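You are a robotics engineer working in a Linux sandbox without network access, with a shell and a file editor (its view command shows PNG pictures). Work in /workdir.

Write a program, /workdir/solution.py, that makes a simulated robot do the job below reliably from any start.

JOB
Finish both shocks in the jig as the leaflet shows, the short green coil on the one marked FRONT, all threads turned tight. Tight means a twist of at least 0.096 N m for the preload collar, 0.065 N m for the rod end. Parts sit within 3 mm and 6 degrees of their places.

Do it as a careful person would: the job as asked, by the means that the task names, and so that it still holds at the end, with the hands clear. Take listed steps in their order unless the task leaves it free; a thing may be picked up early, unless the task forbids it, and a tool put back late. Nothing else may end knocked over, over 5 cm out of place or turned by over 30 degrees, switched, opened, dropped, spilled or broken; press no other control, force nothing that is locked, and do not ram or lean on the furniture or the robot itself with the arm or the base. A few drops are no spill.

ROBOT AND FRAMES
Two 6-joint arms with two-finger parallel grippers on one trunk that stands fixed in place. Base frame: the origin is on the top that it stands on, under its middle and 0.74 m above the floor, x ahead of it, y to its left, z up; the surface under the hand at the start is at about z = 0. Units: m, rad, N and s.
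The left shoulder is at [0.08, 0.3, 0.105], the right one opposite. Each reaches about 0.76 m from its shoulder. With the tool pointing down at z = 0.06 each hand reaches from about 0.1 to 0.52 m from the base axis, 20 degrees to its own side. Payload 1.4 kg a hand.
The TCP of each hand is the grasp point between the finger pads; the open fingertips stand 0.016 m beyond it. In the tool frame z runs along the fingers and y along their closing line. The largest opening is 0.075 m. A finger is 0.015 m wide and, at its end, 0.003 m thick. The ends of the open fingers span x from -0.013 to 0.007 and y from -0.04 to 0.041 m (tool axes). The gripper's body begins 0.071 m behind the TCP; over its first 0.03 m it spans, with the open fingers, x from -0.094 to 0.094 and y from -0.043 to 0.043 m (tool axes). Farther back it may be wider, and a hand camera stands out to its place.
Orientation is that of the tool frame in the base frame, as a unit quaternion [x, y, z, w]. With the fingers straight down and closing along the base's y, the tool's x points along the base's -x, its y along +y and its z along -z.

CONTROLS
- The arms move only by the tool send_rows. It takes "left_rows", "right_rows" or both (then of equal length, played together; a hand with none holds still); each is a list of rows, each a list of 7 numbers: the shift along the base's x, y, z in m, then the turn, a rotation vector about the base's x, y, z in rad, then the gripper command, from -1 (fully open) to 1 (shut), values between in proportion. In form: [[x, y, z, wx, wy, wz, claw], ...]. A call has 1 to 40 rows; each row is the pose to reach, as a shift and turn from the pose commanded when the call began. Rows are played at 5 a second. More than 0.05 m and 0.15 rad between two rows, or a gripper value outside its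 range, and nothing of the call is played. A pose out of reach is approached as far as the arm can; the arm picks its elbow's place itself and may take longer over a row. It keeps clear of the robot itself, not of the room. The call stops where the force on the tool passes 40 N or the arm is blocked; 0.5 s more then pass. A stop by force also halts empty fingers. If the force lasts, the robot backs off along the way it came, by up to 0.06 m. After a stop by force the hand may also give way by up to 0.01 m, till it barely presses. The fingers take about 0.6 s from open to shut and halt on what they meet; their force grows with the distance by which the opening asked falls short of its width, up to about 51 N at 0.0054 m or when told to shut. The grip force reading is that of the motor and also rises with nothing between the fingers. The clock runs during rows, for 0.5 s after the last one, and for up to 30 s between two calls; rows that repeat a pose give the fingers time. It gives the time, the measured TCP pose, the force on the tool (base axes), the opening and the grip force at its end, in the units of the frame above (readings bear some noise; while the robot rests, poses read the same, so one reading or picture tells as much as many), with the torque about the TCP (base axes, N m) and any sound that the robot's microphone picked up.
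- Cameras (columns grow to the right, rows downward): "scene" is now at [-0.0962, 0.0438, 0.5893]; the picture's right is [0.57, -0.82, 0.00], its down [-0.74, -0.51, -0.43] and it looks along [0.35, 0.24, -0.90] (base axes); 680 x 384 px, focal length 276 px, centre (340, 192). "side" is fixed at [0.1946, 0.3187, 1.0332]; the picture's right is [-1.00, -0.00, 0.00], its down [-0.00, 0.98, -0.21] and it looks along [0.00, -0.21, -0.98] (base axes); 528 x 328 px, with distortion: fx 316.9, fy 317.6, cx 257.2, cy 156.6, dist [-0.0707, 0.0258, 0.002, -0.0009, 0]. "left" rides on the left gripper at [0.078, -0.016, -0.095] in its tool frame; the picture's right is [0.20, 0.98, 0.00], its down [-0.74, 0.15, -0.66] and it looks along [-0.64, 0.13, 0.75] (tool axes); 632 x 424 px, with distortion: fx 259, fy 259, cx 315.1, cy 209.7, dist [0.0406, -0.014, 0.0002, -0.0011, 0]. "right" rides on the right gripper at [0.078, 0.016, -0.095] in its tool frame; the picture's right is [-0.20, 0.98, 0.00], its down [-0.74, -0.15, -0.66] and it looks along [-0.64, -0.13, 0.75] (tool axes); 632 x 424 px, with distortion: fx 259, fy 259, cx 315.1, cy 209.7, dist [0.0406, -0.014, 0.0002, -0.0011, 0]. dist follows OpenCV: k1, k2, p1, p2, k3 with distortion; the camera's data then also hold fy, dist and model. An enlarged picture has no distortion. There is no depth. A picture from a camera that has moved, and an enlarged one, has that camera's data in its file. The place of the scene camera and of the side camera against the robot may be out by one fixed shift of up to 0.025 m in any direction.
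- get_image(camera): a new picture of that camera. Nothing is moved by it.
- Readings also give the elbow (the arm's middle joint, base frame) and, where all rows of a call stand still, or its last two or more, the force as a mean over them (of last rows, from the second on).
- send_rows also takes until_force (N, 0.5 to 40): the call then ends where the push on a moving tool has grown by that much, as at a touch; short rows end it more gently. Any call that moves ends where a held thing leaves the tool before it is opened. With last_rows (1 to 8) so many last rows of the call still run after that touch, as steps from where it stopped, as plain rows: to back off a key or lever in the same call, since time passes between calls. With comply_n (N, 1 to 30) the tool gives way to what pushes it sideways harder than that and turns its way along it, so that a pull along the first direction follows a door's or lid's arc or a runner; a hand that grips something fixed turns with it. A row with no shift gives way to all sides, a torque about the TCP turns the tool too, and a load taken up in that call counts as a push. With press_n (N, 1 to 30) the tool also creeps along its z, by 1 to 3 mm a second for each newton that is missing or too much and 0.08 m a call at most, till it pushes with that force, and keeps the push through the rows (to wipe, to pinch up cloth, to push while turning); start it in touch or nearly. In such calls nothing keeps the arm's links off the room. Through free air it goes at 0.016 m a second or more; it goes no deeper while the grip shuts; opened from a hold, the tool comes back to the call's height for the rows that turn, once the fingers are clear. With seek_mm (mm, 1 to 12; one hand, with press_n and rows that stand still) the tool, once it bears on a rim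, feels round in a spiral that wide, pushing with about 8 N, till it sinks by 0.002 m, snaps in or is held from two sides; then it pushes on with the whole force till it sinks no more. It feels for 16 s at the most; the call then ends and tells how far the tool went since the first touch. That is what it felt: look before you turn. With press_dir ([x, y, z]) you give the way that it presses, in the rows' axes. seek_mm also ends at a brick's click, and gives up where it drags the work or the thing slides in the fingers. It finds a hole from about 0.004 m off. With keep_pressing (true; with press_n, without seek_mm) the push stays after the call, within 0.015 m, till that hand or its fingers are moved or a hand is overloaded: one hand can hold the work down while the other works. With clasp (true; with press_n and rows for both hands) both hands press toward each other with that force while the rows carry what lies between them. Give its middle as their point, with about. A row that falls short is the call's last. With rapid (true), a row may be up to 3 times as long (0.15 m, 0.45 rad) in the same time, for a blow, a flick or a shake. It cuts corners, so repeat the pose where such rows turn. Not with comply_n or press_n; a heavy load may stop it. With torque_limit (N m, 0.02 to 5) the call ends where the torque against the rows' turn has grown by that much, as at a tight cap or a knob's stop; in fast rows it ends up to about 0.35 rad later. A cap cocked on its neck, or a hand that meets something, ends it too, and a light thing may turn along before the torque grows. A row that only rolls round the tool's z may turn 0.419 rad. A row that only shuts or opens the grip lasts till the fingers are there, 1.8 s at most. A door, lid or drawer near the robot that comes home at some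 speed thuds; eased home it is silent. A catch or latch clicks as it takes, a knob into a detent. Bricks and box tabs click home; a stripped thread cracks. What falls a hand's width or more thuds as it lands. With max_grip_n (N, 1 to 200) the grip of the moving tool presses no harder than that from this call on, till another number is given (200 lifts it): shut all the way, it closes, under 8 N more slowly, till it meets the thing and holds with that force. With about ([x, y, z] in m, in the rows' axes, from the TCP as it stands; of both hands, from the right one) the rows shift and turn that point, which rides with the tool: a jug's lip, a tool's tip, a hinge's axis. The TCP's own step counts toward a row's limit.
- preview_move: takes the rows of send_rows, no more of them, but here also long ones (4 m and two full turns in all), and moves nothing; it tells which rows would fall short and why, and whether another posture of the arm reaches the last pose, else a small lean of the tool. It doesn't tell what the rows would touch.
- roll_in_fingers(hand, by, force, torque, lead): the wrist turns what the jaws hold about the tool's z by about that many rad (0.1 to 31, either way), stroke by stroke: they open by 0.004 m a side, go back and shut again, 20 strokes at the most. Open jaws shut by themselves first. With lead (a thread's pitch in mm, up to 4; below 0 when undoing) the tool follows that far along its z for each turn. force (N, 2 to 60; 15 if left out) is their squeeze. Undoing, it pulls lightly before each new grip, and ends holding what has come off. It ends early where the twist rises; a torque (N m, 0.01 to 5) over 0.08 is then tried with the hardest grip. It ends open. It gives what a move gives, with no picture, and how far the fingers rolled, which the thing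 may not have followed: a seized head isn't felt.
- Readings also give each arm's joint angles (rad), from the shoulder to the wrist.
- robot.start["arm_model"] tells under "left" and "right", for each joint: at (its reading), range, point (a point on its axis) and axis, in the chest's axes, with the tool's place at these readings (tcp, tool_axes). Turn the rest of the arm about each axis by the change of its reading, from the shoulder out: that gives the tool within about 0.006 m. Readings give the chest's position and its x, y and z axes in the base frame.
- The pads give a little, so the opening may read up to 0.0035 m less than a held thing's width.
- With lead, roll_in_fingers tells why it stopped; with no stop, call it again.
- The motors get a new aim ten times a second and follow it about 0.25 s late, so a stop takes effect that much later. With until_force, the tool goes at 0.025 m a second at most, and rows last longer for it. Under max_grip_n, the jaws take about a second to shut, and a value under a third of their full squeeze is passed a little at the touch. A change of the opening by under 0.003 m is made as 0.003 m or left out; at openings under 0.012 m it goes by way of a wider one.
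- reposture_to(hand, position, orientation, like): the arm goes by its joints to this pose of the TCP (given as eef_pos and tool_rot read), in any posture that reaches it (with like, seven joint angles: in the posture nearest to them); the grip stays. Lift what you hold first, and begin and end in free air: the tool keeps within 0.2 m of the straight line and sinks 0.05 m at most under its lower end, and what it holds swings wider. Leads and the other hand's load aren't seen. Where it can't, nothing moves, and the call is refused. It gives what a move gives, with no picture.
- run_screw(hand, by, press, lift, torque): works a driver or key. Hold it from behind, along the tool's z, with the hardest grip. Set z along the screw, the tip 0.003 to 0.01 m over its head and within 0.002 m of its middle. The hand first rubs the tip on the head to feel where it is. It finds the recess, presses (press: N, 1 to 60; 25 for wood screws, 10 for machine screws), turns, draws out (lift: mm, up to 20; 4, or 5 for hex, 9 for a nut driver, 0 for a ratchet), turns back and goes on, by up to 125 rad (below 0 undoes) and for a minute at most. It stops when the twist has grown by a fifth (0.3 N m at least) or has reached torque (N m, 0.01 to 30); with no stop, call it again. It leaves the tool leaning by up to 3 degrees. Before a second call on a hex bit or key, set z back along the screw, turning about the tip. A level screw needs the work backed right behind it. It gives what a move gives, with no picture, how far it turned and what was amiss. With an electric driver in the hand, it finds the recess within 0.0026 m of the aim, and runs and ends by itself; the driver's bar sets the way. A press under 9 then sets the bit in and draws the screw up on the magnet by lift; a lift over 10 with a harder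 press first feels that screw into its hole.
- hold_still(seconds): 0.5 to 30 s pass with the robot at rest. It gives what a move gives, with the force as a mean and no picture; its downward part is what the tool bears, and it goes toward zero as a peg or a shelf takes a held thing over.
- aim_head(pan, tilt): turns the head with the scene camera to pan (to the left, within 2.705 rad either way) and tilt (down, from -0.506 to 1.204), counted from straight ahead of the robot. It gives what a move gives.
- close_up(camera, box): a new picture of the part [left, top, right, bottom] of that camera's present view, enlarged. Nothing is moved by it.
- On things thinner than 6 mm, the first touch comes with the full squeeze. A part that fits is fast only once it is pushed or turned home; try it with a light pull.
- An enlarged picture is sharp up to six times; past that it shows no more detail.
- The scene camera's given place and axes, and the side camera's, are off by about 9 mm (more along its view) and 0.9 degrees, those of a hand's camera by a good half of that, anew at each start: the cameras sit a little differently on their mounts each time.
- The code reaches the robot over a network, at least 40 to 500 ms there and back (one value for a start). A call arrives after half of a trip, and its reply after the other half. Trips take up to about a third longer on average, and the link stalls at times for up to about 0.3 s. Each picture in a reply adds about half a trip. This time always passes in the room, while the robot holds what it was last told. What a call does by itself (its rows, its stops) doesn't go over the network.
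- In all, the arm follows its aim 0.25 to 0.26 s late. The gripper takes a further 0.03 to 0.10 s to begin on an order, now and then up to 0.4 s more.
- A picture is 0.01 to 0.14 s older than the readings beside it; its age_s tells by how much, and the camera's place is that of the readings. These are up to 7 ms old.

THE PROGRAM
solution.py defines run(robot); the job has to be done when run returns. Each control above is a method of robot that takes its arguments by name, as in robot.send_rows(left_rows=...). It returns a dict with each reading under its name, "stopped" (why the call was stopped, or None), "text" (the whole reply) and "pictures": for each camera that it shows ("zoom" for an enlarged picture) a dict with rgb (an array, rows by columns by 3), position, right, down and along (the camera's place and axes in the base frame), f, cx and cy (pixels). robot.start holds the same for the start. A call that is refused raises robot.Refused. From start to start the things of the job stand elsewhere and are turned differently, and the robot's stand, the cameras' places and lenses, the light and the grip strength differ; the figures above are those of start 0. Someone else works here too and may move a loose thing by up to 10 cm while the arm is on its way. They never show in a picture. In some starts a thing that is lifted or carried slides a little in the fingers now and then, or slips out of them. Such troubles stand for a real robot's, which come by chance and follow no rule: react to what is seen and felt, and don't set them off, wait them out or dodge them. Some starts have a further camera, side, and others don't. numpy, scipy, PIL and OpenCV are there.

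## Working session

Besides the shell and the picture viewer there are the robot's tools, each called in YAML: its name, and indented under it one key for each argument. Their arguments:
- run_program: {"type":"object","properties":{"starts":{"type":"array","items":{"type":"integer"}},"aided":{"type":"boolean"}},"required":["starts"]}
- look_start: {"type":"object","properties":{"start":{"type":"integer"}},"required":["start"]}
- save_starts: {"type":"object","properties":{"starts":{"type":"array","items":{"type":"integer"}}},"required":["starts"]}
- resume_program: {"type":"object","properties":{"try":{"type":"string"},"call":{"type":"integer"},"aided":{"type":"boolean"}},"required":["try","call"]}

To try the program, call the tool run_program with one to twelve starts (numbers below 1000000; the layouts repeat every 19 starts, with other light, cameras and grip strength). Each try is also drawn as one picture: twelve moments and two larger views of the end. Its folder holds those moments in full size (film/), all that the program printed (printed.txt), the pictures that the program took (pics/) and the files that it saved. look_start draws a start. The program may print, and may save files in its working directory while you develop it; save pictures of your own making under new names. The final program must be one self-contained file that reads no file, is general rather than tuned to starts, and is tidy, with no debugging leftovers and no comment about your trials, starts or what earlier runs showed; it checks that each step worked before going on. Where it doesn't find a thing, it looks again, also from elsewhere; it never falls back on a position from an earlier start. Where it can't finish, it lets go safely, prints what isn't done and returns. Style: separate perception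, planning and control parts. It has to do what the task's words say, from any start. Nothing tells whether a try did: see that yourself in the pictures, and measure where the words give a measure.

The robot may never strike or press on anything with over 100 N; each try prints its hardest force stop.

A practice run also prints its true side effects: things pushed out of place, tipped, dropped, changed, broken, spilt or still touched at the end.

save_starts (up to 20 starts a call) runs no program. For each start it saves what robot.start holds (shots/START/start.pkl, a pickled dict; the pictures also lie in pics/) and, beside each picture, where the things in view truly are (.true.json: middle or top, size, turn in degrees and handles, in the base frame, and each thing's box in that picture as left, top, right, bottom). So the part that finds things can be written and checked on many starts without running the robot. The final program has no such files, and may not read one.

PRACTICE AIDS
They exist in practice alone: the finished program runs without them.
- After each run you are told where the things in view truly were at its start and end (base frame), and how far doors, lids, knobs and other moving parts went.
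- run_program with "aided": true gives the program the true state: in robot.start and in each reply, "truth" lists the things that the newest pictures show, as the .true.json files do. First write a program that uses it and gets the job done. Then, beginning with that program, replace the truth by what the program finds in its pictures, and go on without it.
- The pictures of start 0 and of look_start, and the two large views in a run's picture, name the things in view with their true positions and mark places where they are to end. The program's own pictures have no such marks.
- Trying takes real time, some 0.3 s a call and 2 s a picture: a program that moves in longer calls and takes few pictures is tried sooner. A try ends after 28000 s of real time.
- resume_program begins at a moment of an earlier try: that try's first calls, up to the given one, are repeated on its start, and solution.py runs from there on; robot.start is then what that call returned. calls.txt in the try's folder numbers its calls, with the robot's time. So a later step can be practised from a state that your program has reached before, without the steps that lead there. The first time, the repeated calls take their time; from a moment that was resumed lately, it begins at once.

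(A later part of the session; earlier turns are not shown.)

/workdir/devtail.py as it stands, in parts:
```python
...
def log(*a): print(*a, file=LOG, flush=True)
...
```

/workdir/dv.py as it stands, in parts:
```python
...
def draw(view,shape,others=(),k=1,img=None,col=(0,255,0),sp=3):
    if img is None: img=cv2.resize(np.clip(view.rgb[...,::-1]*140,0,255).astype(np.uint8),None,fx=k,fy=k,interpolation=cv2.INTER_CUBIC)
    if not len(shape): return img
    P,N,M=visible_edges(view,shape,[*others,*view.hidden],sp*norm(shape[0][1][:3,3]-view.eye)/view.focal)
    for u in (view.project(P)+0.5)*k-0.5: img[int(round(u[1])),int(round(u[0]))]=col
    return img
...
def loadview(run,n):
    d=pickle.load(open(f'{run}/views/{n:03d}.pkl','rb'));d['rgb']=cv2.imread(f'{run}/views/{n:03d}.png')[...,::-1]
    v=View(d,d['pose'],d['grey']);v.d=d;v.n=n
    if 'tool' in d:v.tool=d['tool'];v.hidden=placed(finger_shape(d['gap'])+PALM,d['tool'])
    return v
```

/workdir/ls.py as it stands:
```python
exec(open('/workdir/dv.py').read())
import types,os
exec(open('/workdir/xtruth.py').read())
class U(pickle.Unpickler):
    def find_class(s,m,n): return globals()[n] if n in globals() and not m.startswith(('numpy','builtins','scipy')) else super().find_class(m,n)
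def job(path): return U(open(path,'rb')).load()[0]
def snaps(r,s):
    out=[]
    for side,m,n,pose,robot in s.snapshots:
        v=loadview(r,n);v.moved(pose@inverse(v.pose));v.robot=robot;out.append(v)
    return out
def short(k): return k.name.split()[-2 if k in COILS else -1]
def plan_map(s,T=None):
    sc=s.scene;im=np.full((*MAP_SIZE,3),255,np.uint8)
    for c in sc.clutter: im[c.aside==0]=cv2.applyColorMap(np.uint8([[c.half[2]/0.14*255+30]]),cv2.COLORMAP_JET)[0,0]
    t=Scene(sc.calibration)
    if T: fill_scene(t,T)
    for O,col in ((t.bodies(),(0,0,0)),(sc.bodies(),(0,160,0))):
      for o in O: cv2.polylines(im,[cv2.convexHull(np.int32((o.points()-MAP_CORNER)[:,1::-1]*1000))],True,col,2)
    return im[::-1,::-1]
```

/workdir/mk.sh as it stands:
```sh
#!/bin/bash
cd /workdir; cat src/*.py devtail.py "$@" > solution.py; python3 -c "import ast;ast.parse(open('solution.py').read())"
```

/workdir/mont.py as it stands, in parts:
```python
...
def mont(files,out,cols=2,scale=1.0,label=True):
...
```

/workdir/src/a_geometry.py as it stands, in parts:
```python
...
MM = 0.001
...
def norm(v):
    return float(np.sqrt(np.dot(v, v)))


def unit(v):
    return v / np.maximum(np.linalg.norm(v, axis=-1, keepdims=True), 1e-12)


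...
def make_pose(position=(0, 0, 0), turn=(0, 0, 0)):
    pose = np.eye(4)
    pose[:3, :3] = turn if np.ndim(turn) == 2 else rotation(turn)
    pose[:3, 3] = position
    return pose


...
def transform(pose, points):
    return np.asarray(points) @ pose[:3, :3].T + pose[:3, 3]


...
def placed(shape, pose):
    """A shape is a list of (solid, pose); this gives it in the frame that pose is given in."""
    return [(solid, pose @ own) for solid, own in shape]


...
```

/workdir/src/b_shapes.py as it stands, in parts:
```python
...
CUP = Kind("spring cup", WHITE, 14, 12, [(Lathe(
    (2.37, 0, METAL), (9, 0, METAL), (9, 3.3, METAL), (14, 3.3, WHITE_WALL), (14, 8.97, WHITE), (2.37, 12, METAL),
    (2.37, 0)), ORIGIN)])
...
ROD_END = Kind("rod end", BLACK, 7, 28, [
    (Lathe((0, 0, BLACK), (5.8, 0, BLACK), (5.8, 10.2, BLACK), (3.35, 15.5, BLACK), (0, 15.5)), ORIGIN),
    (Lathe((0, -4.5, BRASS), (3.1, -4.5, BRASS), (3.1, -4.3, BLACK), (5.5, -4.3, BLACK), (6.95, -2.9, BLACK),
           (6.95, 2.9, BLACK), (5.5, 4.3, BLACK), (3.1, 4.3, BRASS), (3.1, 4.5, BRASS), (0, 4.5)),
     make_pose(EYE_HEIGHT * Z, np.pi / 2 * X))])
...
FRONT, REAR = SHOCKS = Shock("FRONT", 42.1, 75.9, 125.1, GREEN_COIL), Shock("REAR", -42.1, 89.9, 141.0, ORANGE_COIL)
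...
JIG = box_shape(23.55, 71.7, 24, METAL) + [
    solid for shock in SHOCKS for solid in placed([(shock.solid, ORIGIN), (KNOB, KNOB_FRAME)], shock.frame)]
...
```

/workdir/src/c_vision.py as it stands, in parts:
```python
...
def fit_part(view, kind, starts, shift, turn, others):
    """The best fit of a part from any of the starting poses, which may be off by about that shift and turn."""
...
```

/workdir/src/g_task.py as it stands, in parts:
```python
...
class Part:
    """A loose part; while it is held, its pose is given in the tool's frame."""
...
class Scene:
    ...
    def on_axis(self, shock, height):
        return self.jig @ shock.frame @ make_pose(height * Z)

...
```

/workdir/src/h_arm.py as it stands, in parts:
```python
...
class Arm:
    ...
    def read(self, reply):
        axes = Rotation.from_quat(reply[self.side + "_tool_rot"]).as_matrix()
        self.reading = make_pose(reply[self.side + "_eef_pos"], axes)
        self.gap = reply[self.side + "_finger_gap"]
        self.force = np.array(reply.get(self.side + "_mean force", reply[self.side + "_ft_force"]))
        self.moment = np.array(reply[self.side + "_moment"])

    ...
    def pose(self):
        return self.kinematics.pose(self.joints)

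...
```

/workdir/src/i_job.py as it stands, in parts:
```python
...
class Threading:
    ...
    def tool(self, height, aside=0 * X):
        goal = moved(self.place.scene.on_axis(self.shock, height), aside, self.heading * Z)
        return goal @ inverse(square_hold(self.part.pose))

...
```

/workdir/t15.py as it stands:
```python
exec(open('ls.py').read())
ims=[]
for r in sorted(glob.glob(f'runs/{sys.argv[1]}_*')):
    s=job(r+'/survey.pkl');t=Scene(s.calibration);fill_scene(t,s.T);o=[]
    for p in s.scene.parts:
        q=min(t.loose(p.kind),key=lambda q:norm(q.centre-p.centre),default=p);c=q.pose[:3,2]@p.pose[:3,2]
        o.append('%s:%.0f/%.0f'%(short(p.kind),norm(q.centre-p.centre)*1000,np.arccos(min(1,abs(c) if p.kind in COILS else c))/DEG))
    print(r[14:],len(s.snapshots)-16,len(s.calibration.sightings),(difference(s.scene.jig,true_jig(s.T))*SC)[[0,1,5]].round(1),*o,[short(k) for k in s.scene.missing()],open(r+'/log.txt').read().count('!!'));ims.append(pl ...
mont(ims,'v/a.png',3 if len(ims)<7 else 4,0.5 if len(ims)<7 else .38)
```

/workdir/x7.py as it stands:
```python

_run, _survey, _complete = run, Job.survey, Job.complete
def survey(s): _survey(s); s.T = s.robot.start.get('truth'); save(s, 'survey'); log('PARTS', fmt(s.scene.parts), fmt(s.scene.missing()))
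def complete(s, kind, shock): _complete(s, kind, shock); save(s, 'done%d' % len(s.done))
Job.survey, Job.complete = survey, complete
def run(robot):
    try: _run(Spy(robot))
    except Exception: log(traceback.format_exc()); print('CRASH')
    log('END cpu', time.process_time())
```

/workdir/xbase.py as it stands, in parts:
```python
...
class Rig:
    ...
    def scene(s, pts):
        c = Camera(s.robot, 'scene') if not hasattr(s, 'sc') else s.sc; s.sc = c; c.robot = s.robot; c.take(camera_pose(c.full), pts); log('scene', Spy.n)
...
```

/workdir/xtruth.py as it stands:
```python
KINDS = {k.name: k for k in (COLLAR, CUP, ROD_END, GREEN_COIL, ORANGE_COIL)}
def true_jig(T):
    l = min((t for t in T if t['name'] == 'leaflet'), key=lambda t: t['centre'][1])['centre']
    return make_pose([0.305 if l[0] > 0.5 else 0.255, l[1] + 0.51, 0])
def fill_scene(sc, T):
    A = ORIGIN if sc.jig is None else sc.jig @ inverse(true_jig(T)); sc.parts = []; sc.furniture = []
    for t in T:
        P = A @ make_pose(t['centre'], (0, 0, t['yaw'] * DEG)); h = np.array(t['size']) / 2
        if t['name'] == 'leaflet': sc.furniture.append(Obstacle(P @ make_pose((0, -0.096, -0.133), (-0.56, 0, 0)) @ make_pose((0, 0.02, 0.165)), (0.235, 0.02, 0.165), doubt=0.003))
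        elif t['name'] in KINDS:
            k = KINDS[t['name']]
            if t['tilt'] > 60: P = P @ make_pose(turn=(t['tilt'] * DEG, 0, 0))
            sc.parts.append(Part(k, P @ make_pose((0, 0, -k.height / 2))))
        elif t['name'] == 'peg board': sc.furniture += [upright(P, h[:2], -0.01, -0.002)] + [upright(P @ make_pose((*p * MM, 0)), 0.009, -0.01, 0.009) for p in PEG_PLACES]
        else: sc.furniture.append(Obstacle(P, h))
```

run_program:
  starts: [39,42,43,48]
  aided: true

```text
start 39: the program ran to its end; ended at 1629 s after 765 calls; force stops 0; side effects: none; picture: runs/029_start39/film.png
truly, at the start (base frame, m): short green coil middle [0.377, -0.14, 0.042], turned -88.0 degrees; spring cup middle [0.195, -0.195, 0.006], turned 68.0 degrees; long orange coil middle [0.23, 0.157, 0.05], turned -105.0 degrees; spring cup middle [0.301, -0.079, 0.013], turned -127.0 degrees; preload collar middle [0.359, 0.075, 0.005], turned 161.0 degrees; rod end middle [0.254, -0.021, 0.006], turned 89.0 degrees; preload collar middle [0.203, 0.018, 0.005], turned -18.0 degrees; rod end middle [0.364, 0.125, 0.006], turned -104.0 degrees; stripped gear middle [0.309, -0.335, 0.02], turned -90.0 degrees; gear board middle [0.265, -0.335, 0.011], turned -90.0 degrees; peg board middle [0.34, -0.168, 0.01], turned -88.0 degrees; new gear middle [0.221, -0.335, 0.02], turned -90.0 degrees; mug middle [0.57, 0.4, 0.048], turned 130.0 degrees; leaflet middle [0.529, -0.5, 0.133], turned -90.0 degrees; leaflet middle [0.536, 0.049, 0.133], turned -94.0 degrees; peg board middle [0.187, 0.14, 0.01], turned -105.0 degrees
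truly, at the end (base frame, m): short green coil middle [0.305, 0.052, 0.075], turned -84.0 degrees; spring cup middle [0.305, 0.051, 0.112], turned 167.0 degrees; long orange coil middle [0.305, -0.031, 0.083], turned -137.0 degrees; spring cup middle [0.305, -0.032, 0.128], turned 172.0 degrees; preload collar middle [0.305, -0.032, 0.037], turned -124.0 degrees; rod end middle [0.305, -0.032, 0.148], turned 70.0 degrees; preload collar middle [0.305, 0.052, 0.036], turned -4.0 degrees; rod end middle [0.305, 0.052, 0.132], turned -77.0 degrees; stripped gear middle [0.309, -0.335, 0.02], turned -90.0 degrees; new gear middle [0.221, -0.335, 0.02], turned -90.0 degrees; gear board middle [0.265, -0.335, 0.011], turned -90.0 degrees; peg board middle [0.34, -0.168, 0.01], turned -88.0 degrees; peg board middle [0.186, 0.139, 0.01], turned -106.0 degrees; leaflet middle [0.529, -0.5, 0.133], turned -90.0 degrees; mug middle [0.57, 0.4, 0.048], turned 130.0 degrees; leaflet middle [0.536, 0.049, 0.133], turned -94.0 degrees
FRONT preload collar: the preload collar is not where it was; trying again
REAR long orange coil: the long orange coil is not where it was; trying again
Both shocks are finished.

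start 42: the program ran to its end; ended at 708 s after 354 calls; force stops 0; side effects: none; picture: runs/029_start42/film.png
truly, at the start (base frame, m): short green coil middle [0.294, -0.04, 0.013], turned -56.0 degrees; spring cup middle [0.225, 0.038, 0.006], turned -104.0 degrees; long orange coil middle [0.332, 0.389, 0.013], turned -14.0 degrees; spring cup middle [0.165, 0.162, 0.006], turned -77.0 degrees; preload collar middle [0.393, -0.149, 0.005], turned -112.0 degrees; rod end middle [0.374, -0.008, 0.006], turned -106.0 degrees; preload collar middle [0.214, 0.109, 0.005], turned 24.0 degrees; rod end middle [0.26, 0.051, 0.006], turned 6.0 degrees; stripped gear middle [0.309, -0.235, 0.02], turned -90.0 degrees; leaflet middle [0.529, -0.4, 0.133], turned -90.0 degrees; peg board middle [0.269, 0.294, 0.01], turned -104.0 degrees; gear board middle [0.265, -0.235, 0.011], turned -90.0 degrees; leaflet middle [0.533, 0.145, 0.133], turned -94.0 degrees; new gear middle [0.221, -0.235, 0.02], turned -90.0 degrees; mug middle [0.57, 0.5, 0.048], turned 130.0 degrees; scrap tray middle [0.332, -0.57, 0.012], turned -90.0 degrees
truly, at the end (base frame, m): short green coil middle [0.305, 0.152, 0.075], turned -1.0 degrees; spring cup middle [0.225, 0.038, 0.006], turned -104.0 degrees; long orange coil middle [0.352, -0.105, 0.013], turned 13.0 degrees; spring cup middle [0.165, 0.162, 0.006], turned -77.0 degrees; preload collar middle [0.305, 0.068, 0.037], turned -99.0 degrees; rod end middle [0.374, -0.008, 0.006], turned -106.0 degrees; preload collar middle [0.305, 0.152, 0.037], turned -37.0 degrees; rod end middle [0.26, 0.051, 0.006], turned 6.0 degrees; peg board middle [0.269, 0.294, 0.01], turned -104.0 degrees; stripped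 gear middle [0.309, -0.235, 0.02], turned -90.0 degrees; new gear middle [0.221, -0.235, 0.02], turned -90.0 degrees; gear board middle [0.265, -0.235, 0.011], turned -90.0 degrees; leaflet middle [0.529, -0.4, 0.133], turned -90.0 degrees; scrap tray middle [0.332, -0.57, 0.012], turned -90.0 degrees; leaflet middle [0.533, 0.145, 0.133], turned -94.0 degrees; peg board middle [0.19, -0.075, 0.01], turned -121.0 degrees
FRONT preload collar: the preload collar is not where it was; trying again
Stopped: there is no way to take the long orange coil.
Not done: REAR long orange coil, FRONT spring cup, REAR spring cup, FRONT rod end, REAR rod end.

start 43: the program ran to its end; ended at 1440 s after 689 calls; force stops 0; side effects: none; picture: runs/029_start43/film.png
truly, at the start (base frame, m): short green coil middle [0.301, -0.211, 0.042], turned -78.0 degrees; spring cup middle [0.148, -0.252, 0.006], turned 17.0 degrees; long orange coil middle [0.21, 0.186, 0.042], turned -85.0 degrees; spring cup middle [0.115, -0.109, 0.006], turned -169.0 degrees; preload collar middle [0.302, -0.352, 0.005], turned -33.0 degrees; rod end middle [0.353, -0.345, 0.006], turned 163.0 degrees; preload collar middle [0.262, -0.063, 0.005], turned 70.0 degrees; rod end middle [0.196, -0.046, 0.006], turned -13.0 degrees; peg board middle [0.273, -0.256, 0.01], turned -96.0 degrees; stripped gear middle [0.309, -0.435, 0.02], turned -90.0 degrees; mug middle [0.57, 0.3, 0.048], turned 130.0 degrees; leaflet middle [0.514, -0.112, 0.133], turned -80.0 degrees; gear board middle [0.265, -0.435, 0.011], turned -90.0 degrees; new gear middle [0.221, -0.435, 0.02], turned -90.0 degrees; peg board middle [0.285, 0.088, 0.01], turned -90.0 degrees; leaflet middle [0.529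, -0.6, 0.133], turned -90.0 degrees
truly, at the end (base frame, m): short green coil middle [0.305, -0.048, 0.075], turned -177.0 degrees; spring cup middle [0.305, -0.132, 0.128], turned -52.0 degrees; long orange coil middle [0.306, -0.132, 0.083], turned -158.0 degrees; spring cup middle [0.305, -0.048, 0.112], turned -62.0 degrees; preload collar middle [0.305, -0.048, 0.036], turned 101.0 degrees; rod end middle [0.378, 0.079, 0.006], turned 153.0 degrees; preload collar middle [0.305, -0.132, 0.037], turned 42.0 degrees; rod end middle [0.305, -0.048, 0.132], turned -22.0 degrees; peg board middle [0.269, -0.272, 0.01], turned -96.0 degrees; stripped gear middle [0.309, -0.435, 0.02], turned -90.0 degrees; new gear middle [0.221, -0.435, 0.02], turned -90.0 degrees; gear board middle [0.265, -0.435, 0.011], turned -90.0 degrees; peg board middle [0.285, 0.088, 0.01], turned -90.0 degrees; mug middle [0.57, 0.3, 0.048], turned 130.0 degrees; leaflet middle [0.514, -0.112, 0.133], turned -80.0 degrees; leaflet middle [0.529, -0.6, 0.133], turned -90.0 degrees
FRONT preload collar: stopped in row 4 (left hand): the held thing left the tool; the commanded pose is now the measured one; trying again
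FRONT short green coil: the short green coil is not where it was; trying again
FRONT short green coil: the short green coil can't be made out in the fingers; trying again
FRONT rod end: the rod end is not on its thread; trying again
Stopped: there is no way to take the rod end.
Not done: REAR rod end.

start 48: the program ran to its end; ended at 1529 s after 740 calls; force stops 0; side effects: none; picture: runs/029_start48/film.png
truly, at the start (base frame, m): short green coil middle [0.26, -0.109, 0.02], turned -157.0 degrees; spring cup middle [0.383, -0.257, 0.006], turned -136.0 degrees; long orange coil middle [0.401, 0.13, 0.013], turned -26.0 degrees; spring cup middle [0.409, 0.076, 0.006], turned -170.0 degrees; preload collar middle [0.141, -0.068, 0.005], turned 158.0 degrees; rod end middle [0.393, -0.121, 0.006], turned 168.0 degrees; preload collar middle [0.257, 0.036, 0.005], turned 130.0 degrees; rod end middle [0.46, 0.288, 0.006], turned 169.0 degrees; stripped gear middle [0.309, -0.335, 0.02], turned -90.0 degrees; gear board middle [0.265, -0.335, 0.011], turned -90.0 degrees; peg board middle [0.285, 0.188, 0.01], turned -90.0 degrees; peg board middle [0.285, -0.168, 0.01], turned -90.0 degrees; new gear middle [0.221, -0.335, 0.02], turned -90.0 degrees; mug middle [0.57, 0.4, 0.048], turned 130.0 degrees; leaflet middle [0.529, -0.5, 0.133], turned -90.0 degrees; leaflet middle [0.55, 0.029, 0.133], turned -85.0 degrees
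truly, at the end (base frame, m): short green coil middle [0.305, 0.052, 0.075], turned -91.0 degrees; spring cup middle [0.305, -0.032, 0.128], turned 170.0 degrees; long orange coil middle [0.305, -0.033, 0.083], turned 147.0 degrees; spring cup middle [0.305, 0.052, 0.112], turned -173.0 degrees; preload collar middle [0.305, 0.052, 0.036], turned -121.0 degrees; rod end middle [0.305, 0.052, 0.132], turned -51.0 degrees; preload collar middle [0.305, -0.032, 0.037], turned 162.0 degrees; rod end middle [0.305, -0.032, 0.148], turned 70.0 degrees; stripped gear middle [0.309, -0.335, 0.02], turned -90.0 degrees; new gear middle [0.221, -0.335, 0.02], turned -90.0 degrees; gear board middle [0.265, -0.335, 0.011], turned -90.0 degrees; peg board middle [0.285, 0.188, 0.01], turned -90.0 degrees; peg board middle [0.285, -0.168, 0.01], turned -90.0 degrees; leaflet middle [0.529, -0.5, 0.133], turned -90.0 degrees; mug middle [0.57, 0.4, 0.048], turned 130.0 degrees; scrap tray middle [0.332, -0.67, 0.012], turned -90.0 degrees
FRONT preload collar: the preload collar is not where it was; trying again
FRONT short green coil: the short green coil is not where it was; trying again
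REAR rod end: the rod end can't be made out in the fingers; trying again
REAR rod end: the rod end is not where it was; trying again
Both shocks are finished.
```

```bash
cd /workdir
cat > lg.sh <<'E'
#!/bin/bash
# lg.sh run_start [from to]
f=/workdir/runs/$1/log.txt
if [ -z "$2" ]; then grep -E ' > (take|set_down|recover|search)|SETBACK|!!|measure|END|Error' $f | grep -v 'torque grew' | sed 's/preload //g; s/short //g; s/long //g; s/spring //g; s/  */ /g; s/; the commanded pose.*//' | cut -c1-130
else awk -v a=$2 -v b=$3 '{n=($1=="!!")?$2:$1} n>=a&&n<=b' $f | sed 's/preload //g; s/short //g; s/long //g; s/spring //g; s/  */ /g' | cut -c1-${W:-170}; fi
E
chmod +x lg.sh; ./lg.sh 029_start43; echo; ./lg.sh 029_start42
```

```text
66 > search [ 0.3 -0.09 0. ] 0.3000 22 t=76
 90 > take Pick(left collar<[253.5 -59.5 0.5] z[-0.01 0.01 1. ]> 4.12 th29 w39 True) t=116
 !! 106 send_rows stopped in row 4 (left hand): the held thing left the tool
 106 SETBACK in run: stopped in row 4 (left hand): the held thing left the tool
 106 > recover t=149
 108 > search [ 0.28 -0.06 0.18] 0.1200 8 t=152
 112 > take Pick(right collar<[ 295.5 -354. -0.2] z[0. 0.01 1. ]> 4.03 th20 w39 True) t=158
 187 measure collar FRONT -> 0.0003
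 187 > take Pick(left collar<[251.9 -62.6 -0.9] z[ 0. -0.01 1. ]> 3.77 th40 w39 True) t=354
 252 measure collar REAR -> 0.0036
 314 measure collar REAR -> 0.0003
 314 > take Pick(right green coil<[ 298.3 -207. 1.3] z[ 0.03 -0. 1. ]> 4.19 th20 w35 True) t=641
 317 SETBACK in take: the green coil is not where it was
 317 > recover t=647
 318 > search [ 0.3 -0.21 0.04] 0.1200 8 t=649
 321 > take Pick(right green coil<[ 294.7 -225.7 12.1] z[0.1 0.93 0.36]> 2.64 th-79 w35 False) t=652
 332 > set_down right FRONT t=672
 338 > take Pick(left green coil<[ 176.2 -106.5 14.8] z[ 0.57 -0.82 -0. ]> 3.76 th-49 w35 True) t=685
 357 SETBACK in check_hold: the green coil can't be made out in the fingers
 357 SETBACK in run: the green coil can't be made out in the fingers
 357 > recover t=724
 359 > set_down left FRONT t=728
 366 > take Pick(left green coil<[375.9 271.4 18.4] z[-0.44 -0.9 -0.04]> 3.78 th70 w35 True) t=752
 405 measure green coil FRONT -> -0.0036
 417 measure green coil FRONT -> -0.0021
 424 measure green coil FRONT -> -0.0003
 424 > take Pick(right orange coil<[202.7 187.5 -6.3] z[-0.01 -0.02 1. ]> 4.25 th29 w35 True) t=865
 456 measure orange coil REAR -> 0.0010
 456 > take Pick(left cup<[ 108.3 -108.7 -0.3] z[-0. 0. 1.]> 4.19 th29 w37 True) t=924
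 489 measure cup FRONT -> 0.0000
 489 > take Pick(right cup<[ 141.2 -252. -0.1] z[-0. 0.01 1. ]> 3.15 th-9 w37 True) t=990
 519 measure cup REAR -> 0.0013
 519 > take Pick(right rod end<[ 342.1 -357.4 8.8] z[ 0.29 0.95 -0.15]> 3.74 th92 w23 True) t=1042
 !! 546 send_rows None ['heard: thud']
 556 SETBACK in stroke: the rod end is not on its thread
 559 SETBACK in run: the rod end is not on its thread
 559 SETBACK in tighten: the rod end is not on its thread
 559 > recover t=1126
 571 measure rod end FRONT -> None
 571 > search [ 0.3 -0.05 0. ] 0.1200 8 t=1145
 585 > take Pick(right rod end<[191. -28. 7.3] z[-0.21 -0.96 -0.16]> 3.05 th-59 w23 True) t=1168
 688 measure rod end FRONT -> 0.0006
END cpu 61.014797806

65 > search [0.3 0.11 0. ] 0.3000 22 t=69
 93 > take Pick(left collar<[ 385.8 -142.9 2.5] z[0.01 0. 1. ]> 4.30 th29 w39 True) t=113
 97 SETBACK in take: the collar is not where it was
 97 > recover t=125
 98 > search [ 0.39 -0.14 0.01] 0.1200 8 t=127
 102 > take Pick(left collar<[206.5 112.4 4.6] z[ 0.02 -0.01 1. ]> 4.22 th20 w39 True) t=133
 195 measure collar FRONT -> 0.0002
 195 > take Pick(right collar<[ 386.9 -147.7 -2.6] z[-0. 0.01 1. ]> 1.63 th40 w36 False) t=337
 210 > set_down right REAR t=367
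 217 > take Pick(right collar<[134.6 75.2 0.7] z[-0. -0.01 1. ]> 4.19 th29 w39 True) t=380
 293 measure collar REAR -> 0.0006
 293 > take Pick(left green coil<[319. -19.2 13.6] z[-0.83 -0.56 0.01]> 3.69 th-70 w35 True) t=574
 327 measure green coil FRONT -> -0.0013
 327 > take Pick(left orange coil<[315.1 356.7 9.4] z[0.22 0.97 0.03]> 1.77 th-70 w32 False) t=631
 339 > set_down left REAR t=655
 345 > take Pick(right orange coil<[ 354.9 -146.7 16.8] z[-0.23 0.97 -0.01]> 4.02 th-59 w35 True) t=674
END cpu 48.680070729
```

```bash
cd /workdir; ./lg.sh 029_start43 187 256 | grep -v 'stroke  *-> False' | awk 'NR<42 || NR>62' | cut -c1-150; echo; ./lg.sh 029_start43 519 548 | cut -c1-160
```

```text
 187 fit_part collar -> Fit(0.94,95,<[298. -46.4 32.3] z[-0. 0.02 1. ]>)
 187 measure collar FRONT -> 0.0003
187 > complete collar REAR t=354
 187 > take Pick(left collar<[251.9 -62.6 -0.9] z[ 0. -0.01 1. ]> 3.77 th40 w39 True) t=354
 191 settle -> [ 0.8 -1.2 0.9 -0.3 -0.1 0.1]
 192 fit_part collar -> Fit(0.85,139,<[253.2 -65.4 0.5] z[0.02 0.01 1. ]>)
 193 settle -> [ 0.3 -0.1 -0.1 0.2 -0.1 -0. ]
 194 fit_part collar -> Fit(0.77,130,<[253.9 -65.4 -0. ] z[-0. 0. 1.]>)
 195 settle -> [-0.5 -0.1 0.5 -0.1 0. 0.2]
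 196 fit_part collar -> Fit(0.69,103,<[255.3 -64.8 -1.2] z[ 0.03 -0.02 1. ]>)
 199 settle -> [-0.2 -1.2 0.2 -0.3 0. -0.1]
 201 follow -> lag [ -2.5 1.8 -11.3] j[ 2 -23 -6 0 -5 2] F[ 0.7 -0.4 -1.6] M[-0.03 0.04 -0.01] gap 28.0 part <[254.2 -60.9 25.6] z[ 0.04 -0.05 1. ]>
 202 fit_part collar -> Fit(0.64,79,<[255.4 -61.3 25.4] z[ 0.03 -0.04 1. ]>)
 202 check_hold left -> collar<[ 6.8 0.6 19.1] z[-0.63 0. -0.78]>([0.261, -0.063, 0.031], 71.0, 2, {'foot
 202 > run t=388
 204 add_jig -> Fit(0.90,91,<[300. -86.1 -0.8] z[ 0. -0. 1.]>)[-2. -0.1 -0.2 -0.3 0.1 0.6]
 205 fit_part collar -> Fit(0.74,90,<[ 294.4 -129.9 153.4] z[-0. 0.02 1. ]>)
 205 check_hold left -> collar<[ 6. 0.2 20.2] z[-0.63 0.02 -0.78]>([0.299, -0.131, 0.159], 42.0, 1, {'foot
 206 follow -> lag [-1.4 1.5 -2.2] j[ 2 10 -23 11 2 3] F[-3.4 5.9 -2.5] M[-0.05 -0.05 0. ] gap 28.0 part <[ 299. -126.6 147.9] z[-0. -0.01 1. ]>
 208 settle -> [-1. 0.4 -4.9 0.6 0.1 -0. ]
 209 add_jig -> Fit(0.84,147,<[295.8 -89.4 0.5] z[0. 0. 1.]>)[ 1.1 0.5 0.1 -0.5 -1.6 1.1]
 210 fit_part collar -> Fit(0.66,83,<[ 298.3 -128.6 93.4] z[ 0. -0.01 1. ]>)
 210 check_hold left -> collar<[ 6.1 0.2 20.1] z[-0.63 0.02 -0.78]>([0.303, -0.129, 0.099], 42.0, 1, {'foot
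 213 settle -> [ 0.3 -0.5 0.9 -0. -0.1 0.1]
 214 follow -> lag [ 1.2 -1.3 5.6] j[ 0 0 19 -12 5 1] F[ 1.4 -3.8 2.4] M[ 0.04 0.06 -0.05] gap 27.8 part <[ 299.4 -131.8 88.9] z[-0.01 0.01 1. ]>
 215 follow -> lag [1.5 0.3 6.6] j[-2 14 -1 4 3 -3] F[-1.7 3.2 0.1] M[-0.02 0.01 0.01] gap 27.8 part <[ 298.9 -131. 88. ] z[-0.01 0.01 1. ]>
 216 follow -> lag [ 1.9 -1.5 7.1] j[-2 11 3 8 -1 -2] F[ 1.4 -1.9 0.6] M[-0.05 0.02 -0.02] gap 27.8 part <[ 299.1 -132.6 88.1] z[-0.01 0.01 1. ]>
 217 follow -> lag [ 0.4 0.6 -0.1] j[ 1 10 -19 19 6 0] F[ 0.4 2.8 -2. ] M[-0.08 -0.03 0.06] gap 27.8 part <[ 298.4 -129.3 96.8] z[-0. 0. 1.]>
 218 settle -> [-0.3 1. 0.9 0. -0.1 -0. ]
 219 add_jig -> Fit(0.89,161,<[298.8 -87.7 0.1] z[0. 0. 1.]>)[-0.1 0.4 0.2 -0. -0.9 0.8]
 220 fit_part collar -> Fit(0.71,84,<[ 297. -129.8 99.2] z[-0.01 0. 1. ]>)
 220 check_hold left -> collar<[ 5.7 0.3 20.6] z[-0.62 0.02 -0.79]>([0.301, -0.13, 0.105], 42.0, 1, {'foot_
 223 settle -> [ 0.1 -0.1 0.5 -0.1 0. 0.1]
 224 follow -> lag [ 0.7 -0.7 4.1] j[-2 1 12 -9 -2 3] F[-0.6 0.8 0.5] M[ 0.02 0. -0.03] gap 27.8 part <[ 301.3 -131.2 87.2] z[-0. 0.01 1. ]>
 225 follow -> lag [ 1.9 -1.1 7.6] j[ -3 5 19 -13 -2 0] F[ 0.4 -1.1 1.8] M[0.03 0.04 0.02] gap 27.8 part <[ 299.8 -131.8 72.4] z[-0. 0.01 1. ]>
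 227 follow -> lag [0.7 1.1 2.3] j[ -3 16 -21 18 -4 -2] F[-0.3 4.1 -3. ] M[-0.08 -0.01 0.01] gap 39.8
 227 > tighten collar REAR t=441
 227 strokes collar REAR -> Strokes(right p-10 [ 40. -90.])
 227 strokes collar REAR -> Strokes(right p-10 [ 40. -90.])
 227 > run t=441
 230 add_jig -> Fit(0.80,72,<[295.7 -87.6 -0.8] z[0.01 0. 1. ]>)[-0.8 -0.3 -0.2 -0. 1.4 -0.1]
 252 measure collar REAR -> 0.0036
 252 > tighten collar REAR t=491
 252 strokes collar REAR -> Strokes(right p-10 [ 40. -90.])
 252 strokes collar REAR -> Strokes(right p-10 [ 40. -90.])
 252 > run t=491
 254 add_jig -> Fit(0.79,68,<[296.2 -86.5 0.2] z[ 0. -0. 1.]>)[-0.9 -0.1 -0.1 0. 2.1 -0.4]
 255 settle -> [-0.1 -1. 0. -0.4 0.3 0.3]
 256 follow -> lag [2.2 1. 4.4] j[ 1 10 8 -2 1 -3] F[-1. -1.1 0.9] M[0.02 0.02 0.04] gap 40.2

 519 fit_part cup -> Fit(0.98,121,<[ 297.7 -130.1 123.2] z[0. 0. 1.]>)
 519 measure cup REAR -> 0.0013
519 > complete rod end FRONT t=1042
 519 > take Pick(right rod end<[ 342.1 -357.4 8.8] z[ 0.29 0.95 -0.15]> 3.74 th92 w23 True) t=1042
 521 settle -> [-1.2 -0.4 0.5 0.3 -0.1 0. ]
 522 fit_part rod end -> Fit(0.93,129,<[ 340.7 -359.1 9.5] z[ 0.29 0.94 -0.19]>)
 523 settle -> [ 0.3 -0.4 -0.1 -0.2 0. -0.3]
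 524 fit_part rod end -> Fit(0.94,131,<[ 340.5 -358.3 9.7] z[ 0.29 0.94 -0.19]>)
 525 settle -> [ 0.1 0.9 -0.1 0.1 -0. 0.1]
 526 fit_part rod end -> Fit(0.93,131,<[ 340.5 -358.4 9.8] z[ 0.3 0.94 -0.19]>)
 529 settle -> [-0.1 1. -0.5 0.2 -0. -0.3]
 531 follow -> lag [-2.3 0.1 -5.7] j[ 0 -16 -5 1 2 1] F[ 0.7 0.2 -1.7] M[ 0.02 -0.01 -0.02] gap 13.2 part <[ 338.9 -359.4 42.3] z[ 0.29 0.94 -0.19]>
 532 fit_part rod end -> Fit(0.94,101,<[ 338. -359.2 42.5] z[ 0.31 0.93 -0.2 ]>)
 532 check_hold right -> rod end<[21.8 0.6 12.1] z[-1. -0.02 0.04]>([0.351, -0.346, 0.038], 162.0, 99, {'fo
 532 > run t=1069
 535 fit_part rod end -> Fit(0.99,110,<[297.1 -44.6 142.4] z[-0. 0.01 1. ]>)
 535 check_hold right -> rod end<[21.8 0.5 12.2] z[-1. -0.02 0.04]>([0.308, -0.046, 0.156], 90.0, 3, {'foot
 536 follow -> lag [-0.7 1.5 2.3] j[ -2 13 4 -23 7 -4] F[0.1 0.9 1.1] M[-0.04 0.03 0. ] gap 13.2 part <[297.3 -46.5 135.4] z[0. 0. 1.]>
 537 settle -> [-0.4 -0.6 -0.4 -0.3 0.1 0.1]
 539 fit_part rod end -> Fit(0.95,105,<[296.6 -46.1 130.2] z[0. 0.01 1. ]>)
 539 check_hold right -> rod end<[21.7 0.5 12.3] z[-1. -0.02 0.04]>([0.307, -0.048, 0.144], 90.0, 3, {'foot
 542 settle -> [ 0.1 0.1 2.7 0.5 -0.4 -0.1]
 543 follow -> lag [0.6 2.6 5.8] j[ 0 11 12 -3 2 -9] F[1.3 1. 1.6] M[-0.05 0.01 -0.07] gap 13.2 part <[300.3 -42.8 122.2] z[-0. -0.03 1. ]>
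 544 follow -> lag [3.2 4.1 4.2] j[10 2 12 -2 21 -8] F[ 3.7 2.1 -0.2] M[ 0.02 -0.09 0. ] gap 13.2 part <[299.5 -42.1 119.2] z[-0.01 -0.02 1. ]>
 545 follow -> lag [2.7 2.5 2.5] j[ 10 8 3 -12 25 -16] F[3.2 1.1 1. ] M[-0.03 -0.07 0.04] gap 13.2 part <[299.4 -42.3 120.1] z[-0. -0.01 1. ]>
 !! 546 send_rows None ['heard: thud']
 547 follow -> lag [-0.2 -0.8 -2.6] j[ 0 -5 -7 8 1 0] F[ 0.3 -0.1 -2.3] M[-0.01 -0.01 0.02] gap 25.2
 547 > tighten rod end FRONT t=1101
 547 strokes rod end FRONT -> Strokes(right p10 [150. -50.])
 547 strokes rod end FRONT -> Strokes(right p10 [150. -50.])
 547 > run t=1101
```

```bash
cd /workdir && cat > t17.py <<'E'
exec(open('ls.py').read())
import re
ims=[]
for r in sorted(glob.glob('runs/029_*')):
    if not os.path.exists(r+'/done5.pkl'): continue
    s=job(r+'/done5.pkl');L=open(r+'/log.txt').read().split('\n')
    for l in L:
        if '> complete' in l: shock=FRONT if 'FRONT' in l else REAR
        m=re.match(r' *(\d+) check_hold (\w+) -> rod end<\[(.*)\] z\[(.*)\]>\(\[(.*?)\]',l)
        if not m: continue
        T=np.array(eval(m[5]));ax=transform(true_jig(s.T)@shock.frame,0*X)
        if norm((T-ax)[:2])>.012: continue
        v=loadview(r,int(m[1]));p=np.array(m[3].split(),float)*MM;z=unit(np.array(m[4].split(),float));x=unit(np.cross(np.cross(z,Y),z))
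        P=v.tool@make_pose(p,np.c_[x,np.cross(z,x),z]);f=fit_part(v,ROD_END,[P],2*MM,.1,placed(JIG,s.scene.jig))
        v.hidden=v.hidden+placed(ROD_END.shape,f.pose);seat=s.scene.on_axis(shock,shock.seats[CUP])
        c=fit_part(v,CUP,[seat],3*MM,.05,())
        d=(Part(ROD_END,f.pose).centre-Part(CUP,c.pose).centre)-(T-ax-(shock.seats[CUP]+.006)*Z)
        e=(Part(ROD_END,f.pose).centre-Part(CUP,seat).centre)-(T-ax-(shock.seats[CUP]+.006)*Z)
        print(r[14:],m[1],m[2],'%.2f %d'%(c.support,c.count),c.pose[:2,2],'err cup',(d*1000).round(1),'err fk',(e*1000).round(1),unit(P[:3,3]-v.eye))
        im=draw(v,placed(CUP.shape,c.pose));cv2.putText(im,r[14:]+' '+m[1],(3,20),0,.7,(0,255,255));ims.append(im)
mont(ims[1::2][:8],'v/a.png',4,.75)
E
python3 t17.py
```

```text
39 561 left 0.85 41 [-0.01  0.  ] err cup [-0.8  1.2 -0. ] err fk [-0.9  0.8 -0.2] [-0.29 -0.45 -0.85]
39 565 left 0.73 30 [ 0. -0.] err cup [0.  1.1 0.3] err fk [-0.3  0.3 -0.2] [-0.3  -0.44 -0.85]
39 680 left 0.00 0 [0. 0.] err cup [299.2 -22.  122.2] err fk [-2.7 -0.1  0.3] [ 0.89 -0.12  0.45]
39 685 left 0.34 35 [-0.01 -0.01] err cup [-1.8 -0.1 -0.1] err fk [-2.7  0.2  0.6] [ 0.88 -0.12  0.45]
43 535 right 0.00 0 [0. 0.] err cup [294.1 -46.4 106.3] err fk [-3.1 -0.6  0.4] [ 0.87 -0.14  0.46]
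43 539 right 0.41 48 [-0.03 -0.01] err cup [-0.5  0.7 -1.1] err fk [-2.5 -0.2  0.2] [ 0.88 -0.14  0.46]
43 599 right 0.64 21 [ 0.01 -0.01] err cup [0.2 0.6 0.6] err fk [0.1 0.3 1.3] [ 0.41 -0.   -0.91]
43 604 right 0.80 35 [ 0. -0.] err cup [ 1.3  0.3 -1.1] err fk [ 1.4 -0.8  1. ] [ 0.42 -0.02 -0.91]
48 534 left 0.84 41 [ 0. -0.] err cup [-0.2 -0.4  0.4] err fk [-1.4 -0.3  0.5] [-0.24 -0.38 -0.89]
48 538 left 0.93 38 [-0. -0.] err cup [-0.  -0.5  0.6] err fk [-1.5 -0.6  0.2] [-0.24 -0.39 -0.89]
48 657 left 0.64 52 [-0.05 -0.06] err cup [ 1.4 -0.5 -1.8] err fk [-1.9  0.3 -0.1] [ 0.9  -0.22  0.38]
48 661 left 0.54 55 [-0.04 -0.06] err cup [ 0.5 -0.9 -2.2] err fk [-1.6  0.1 -0.6] [ 0.89 -0.22  0.4 ]
```

View /workdir/v/a.png

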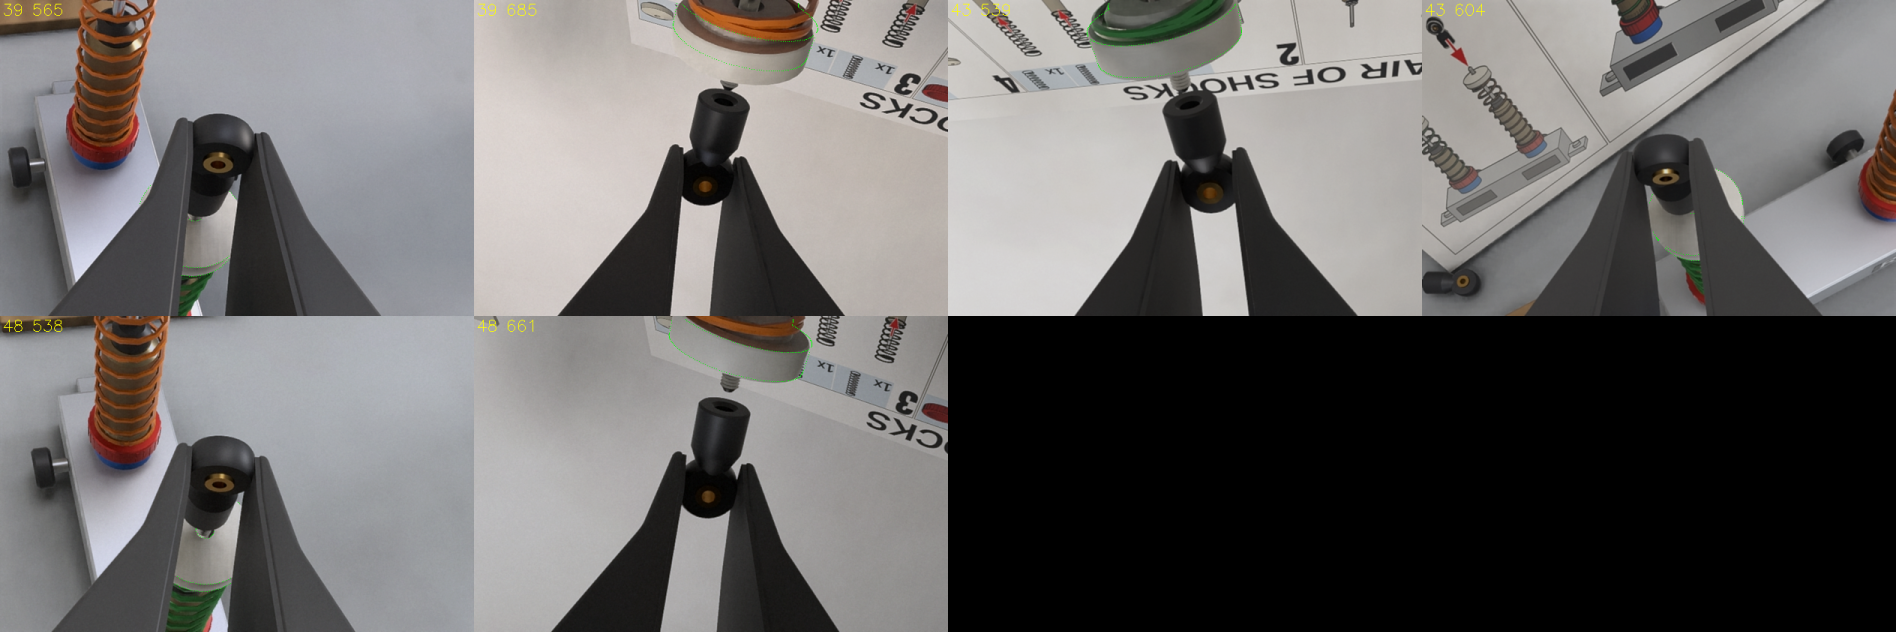

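```bash
cd /workdir; ls; wc -l src/*.py
```

```text
col.py
dev0.py
devtail.py
dv.py
e1.py
e2.py
e3.py
ed.py
fits.pkl
kin.py
ld.py
lg.sh
ls.py
mk.sh
mont.py
pics
runs
shots
solution.py
src
start0
sv.py
t1.py
t10.py
t11.py
t12.py
t13.py
t14.py
t15.py
t16.py
t17.py
t2.py
t3.py
t4.py
t5.py
t6.py
t7.py
t8.py
t9.py
tab.py
v
x1.py
x10.py
x2.py
x3.py
x4.py
x5.py
x6.py
x7.py
x8.py
x9.py
xbase.py
xjob.py
xtruth.py
   187 src/a_geometry.py
   173 src/b_shapes.py
   250 src/c_vision.py
   110 src/d_calib.py
   219 src/e_survey.py
   167 src/f_plan.py
   358 src/g_task.py
   179 src/h_arm.py
   490 src/i_job.py
  2133 total
```

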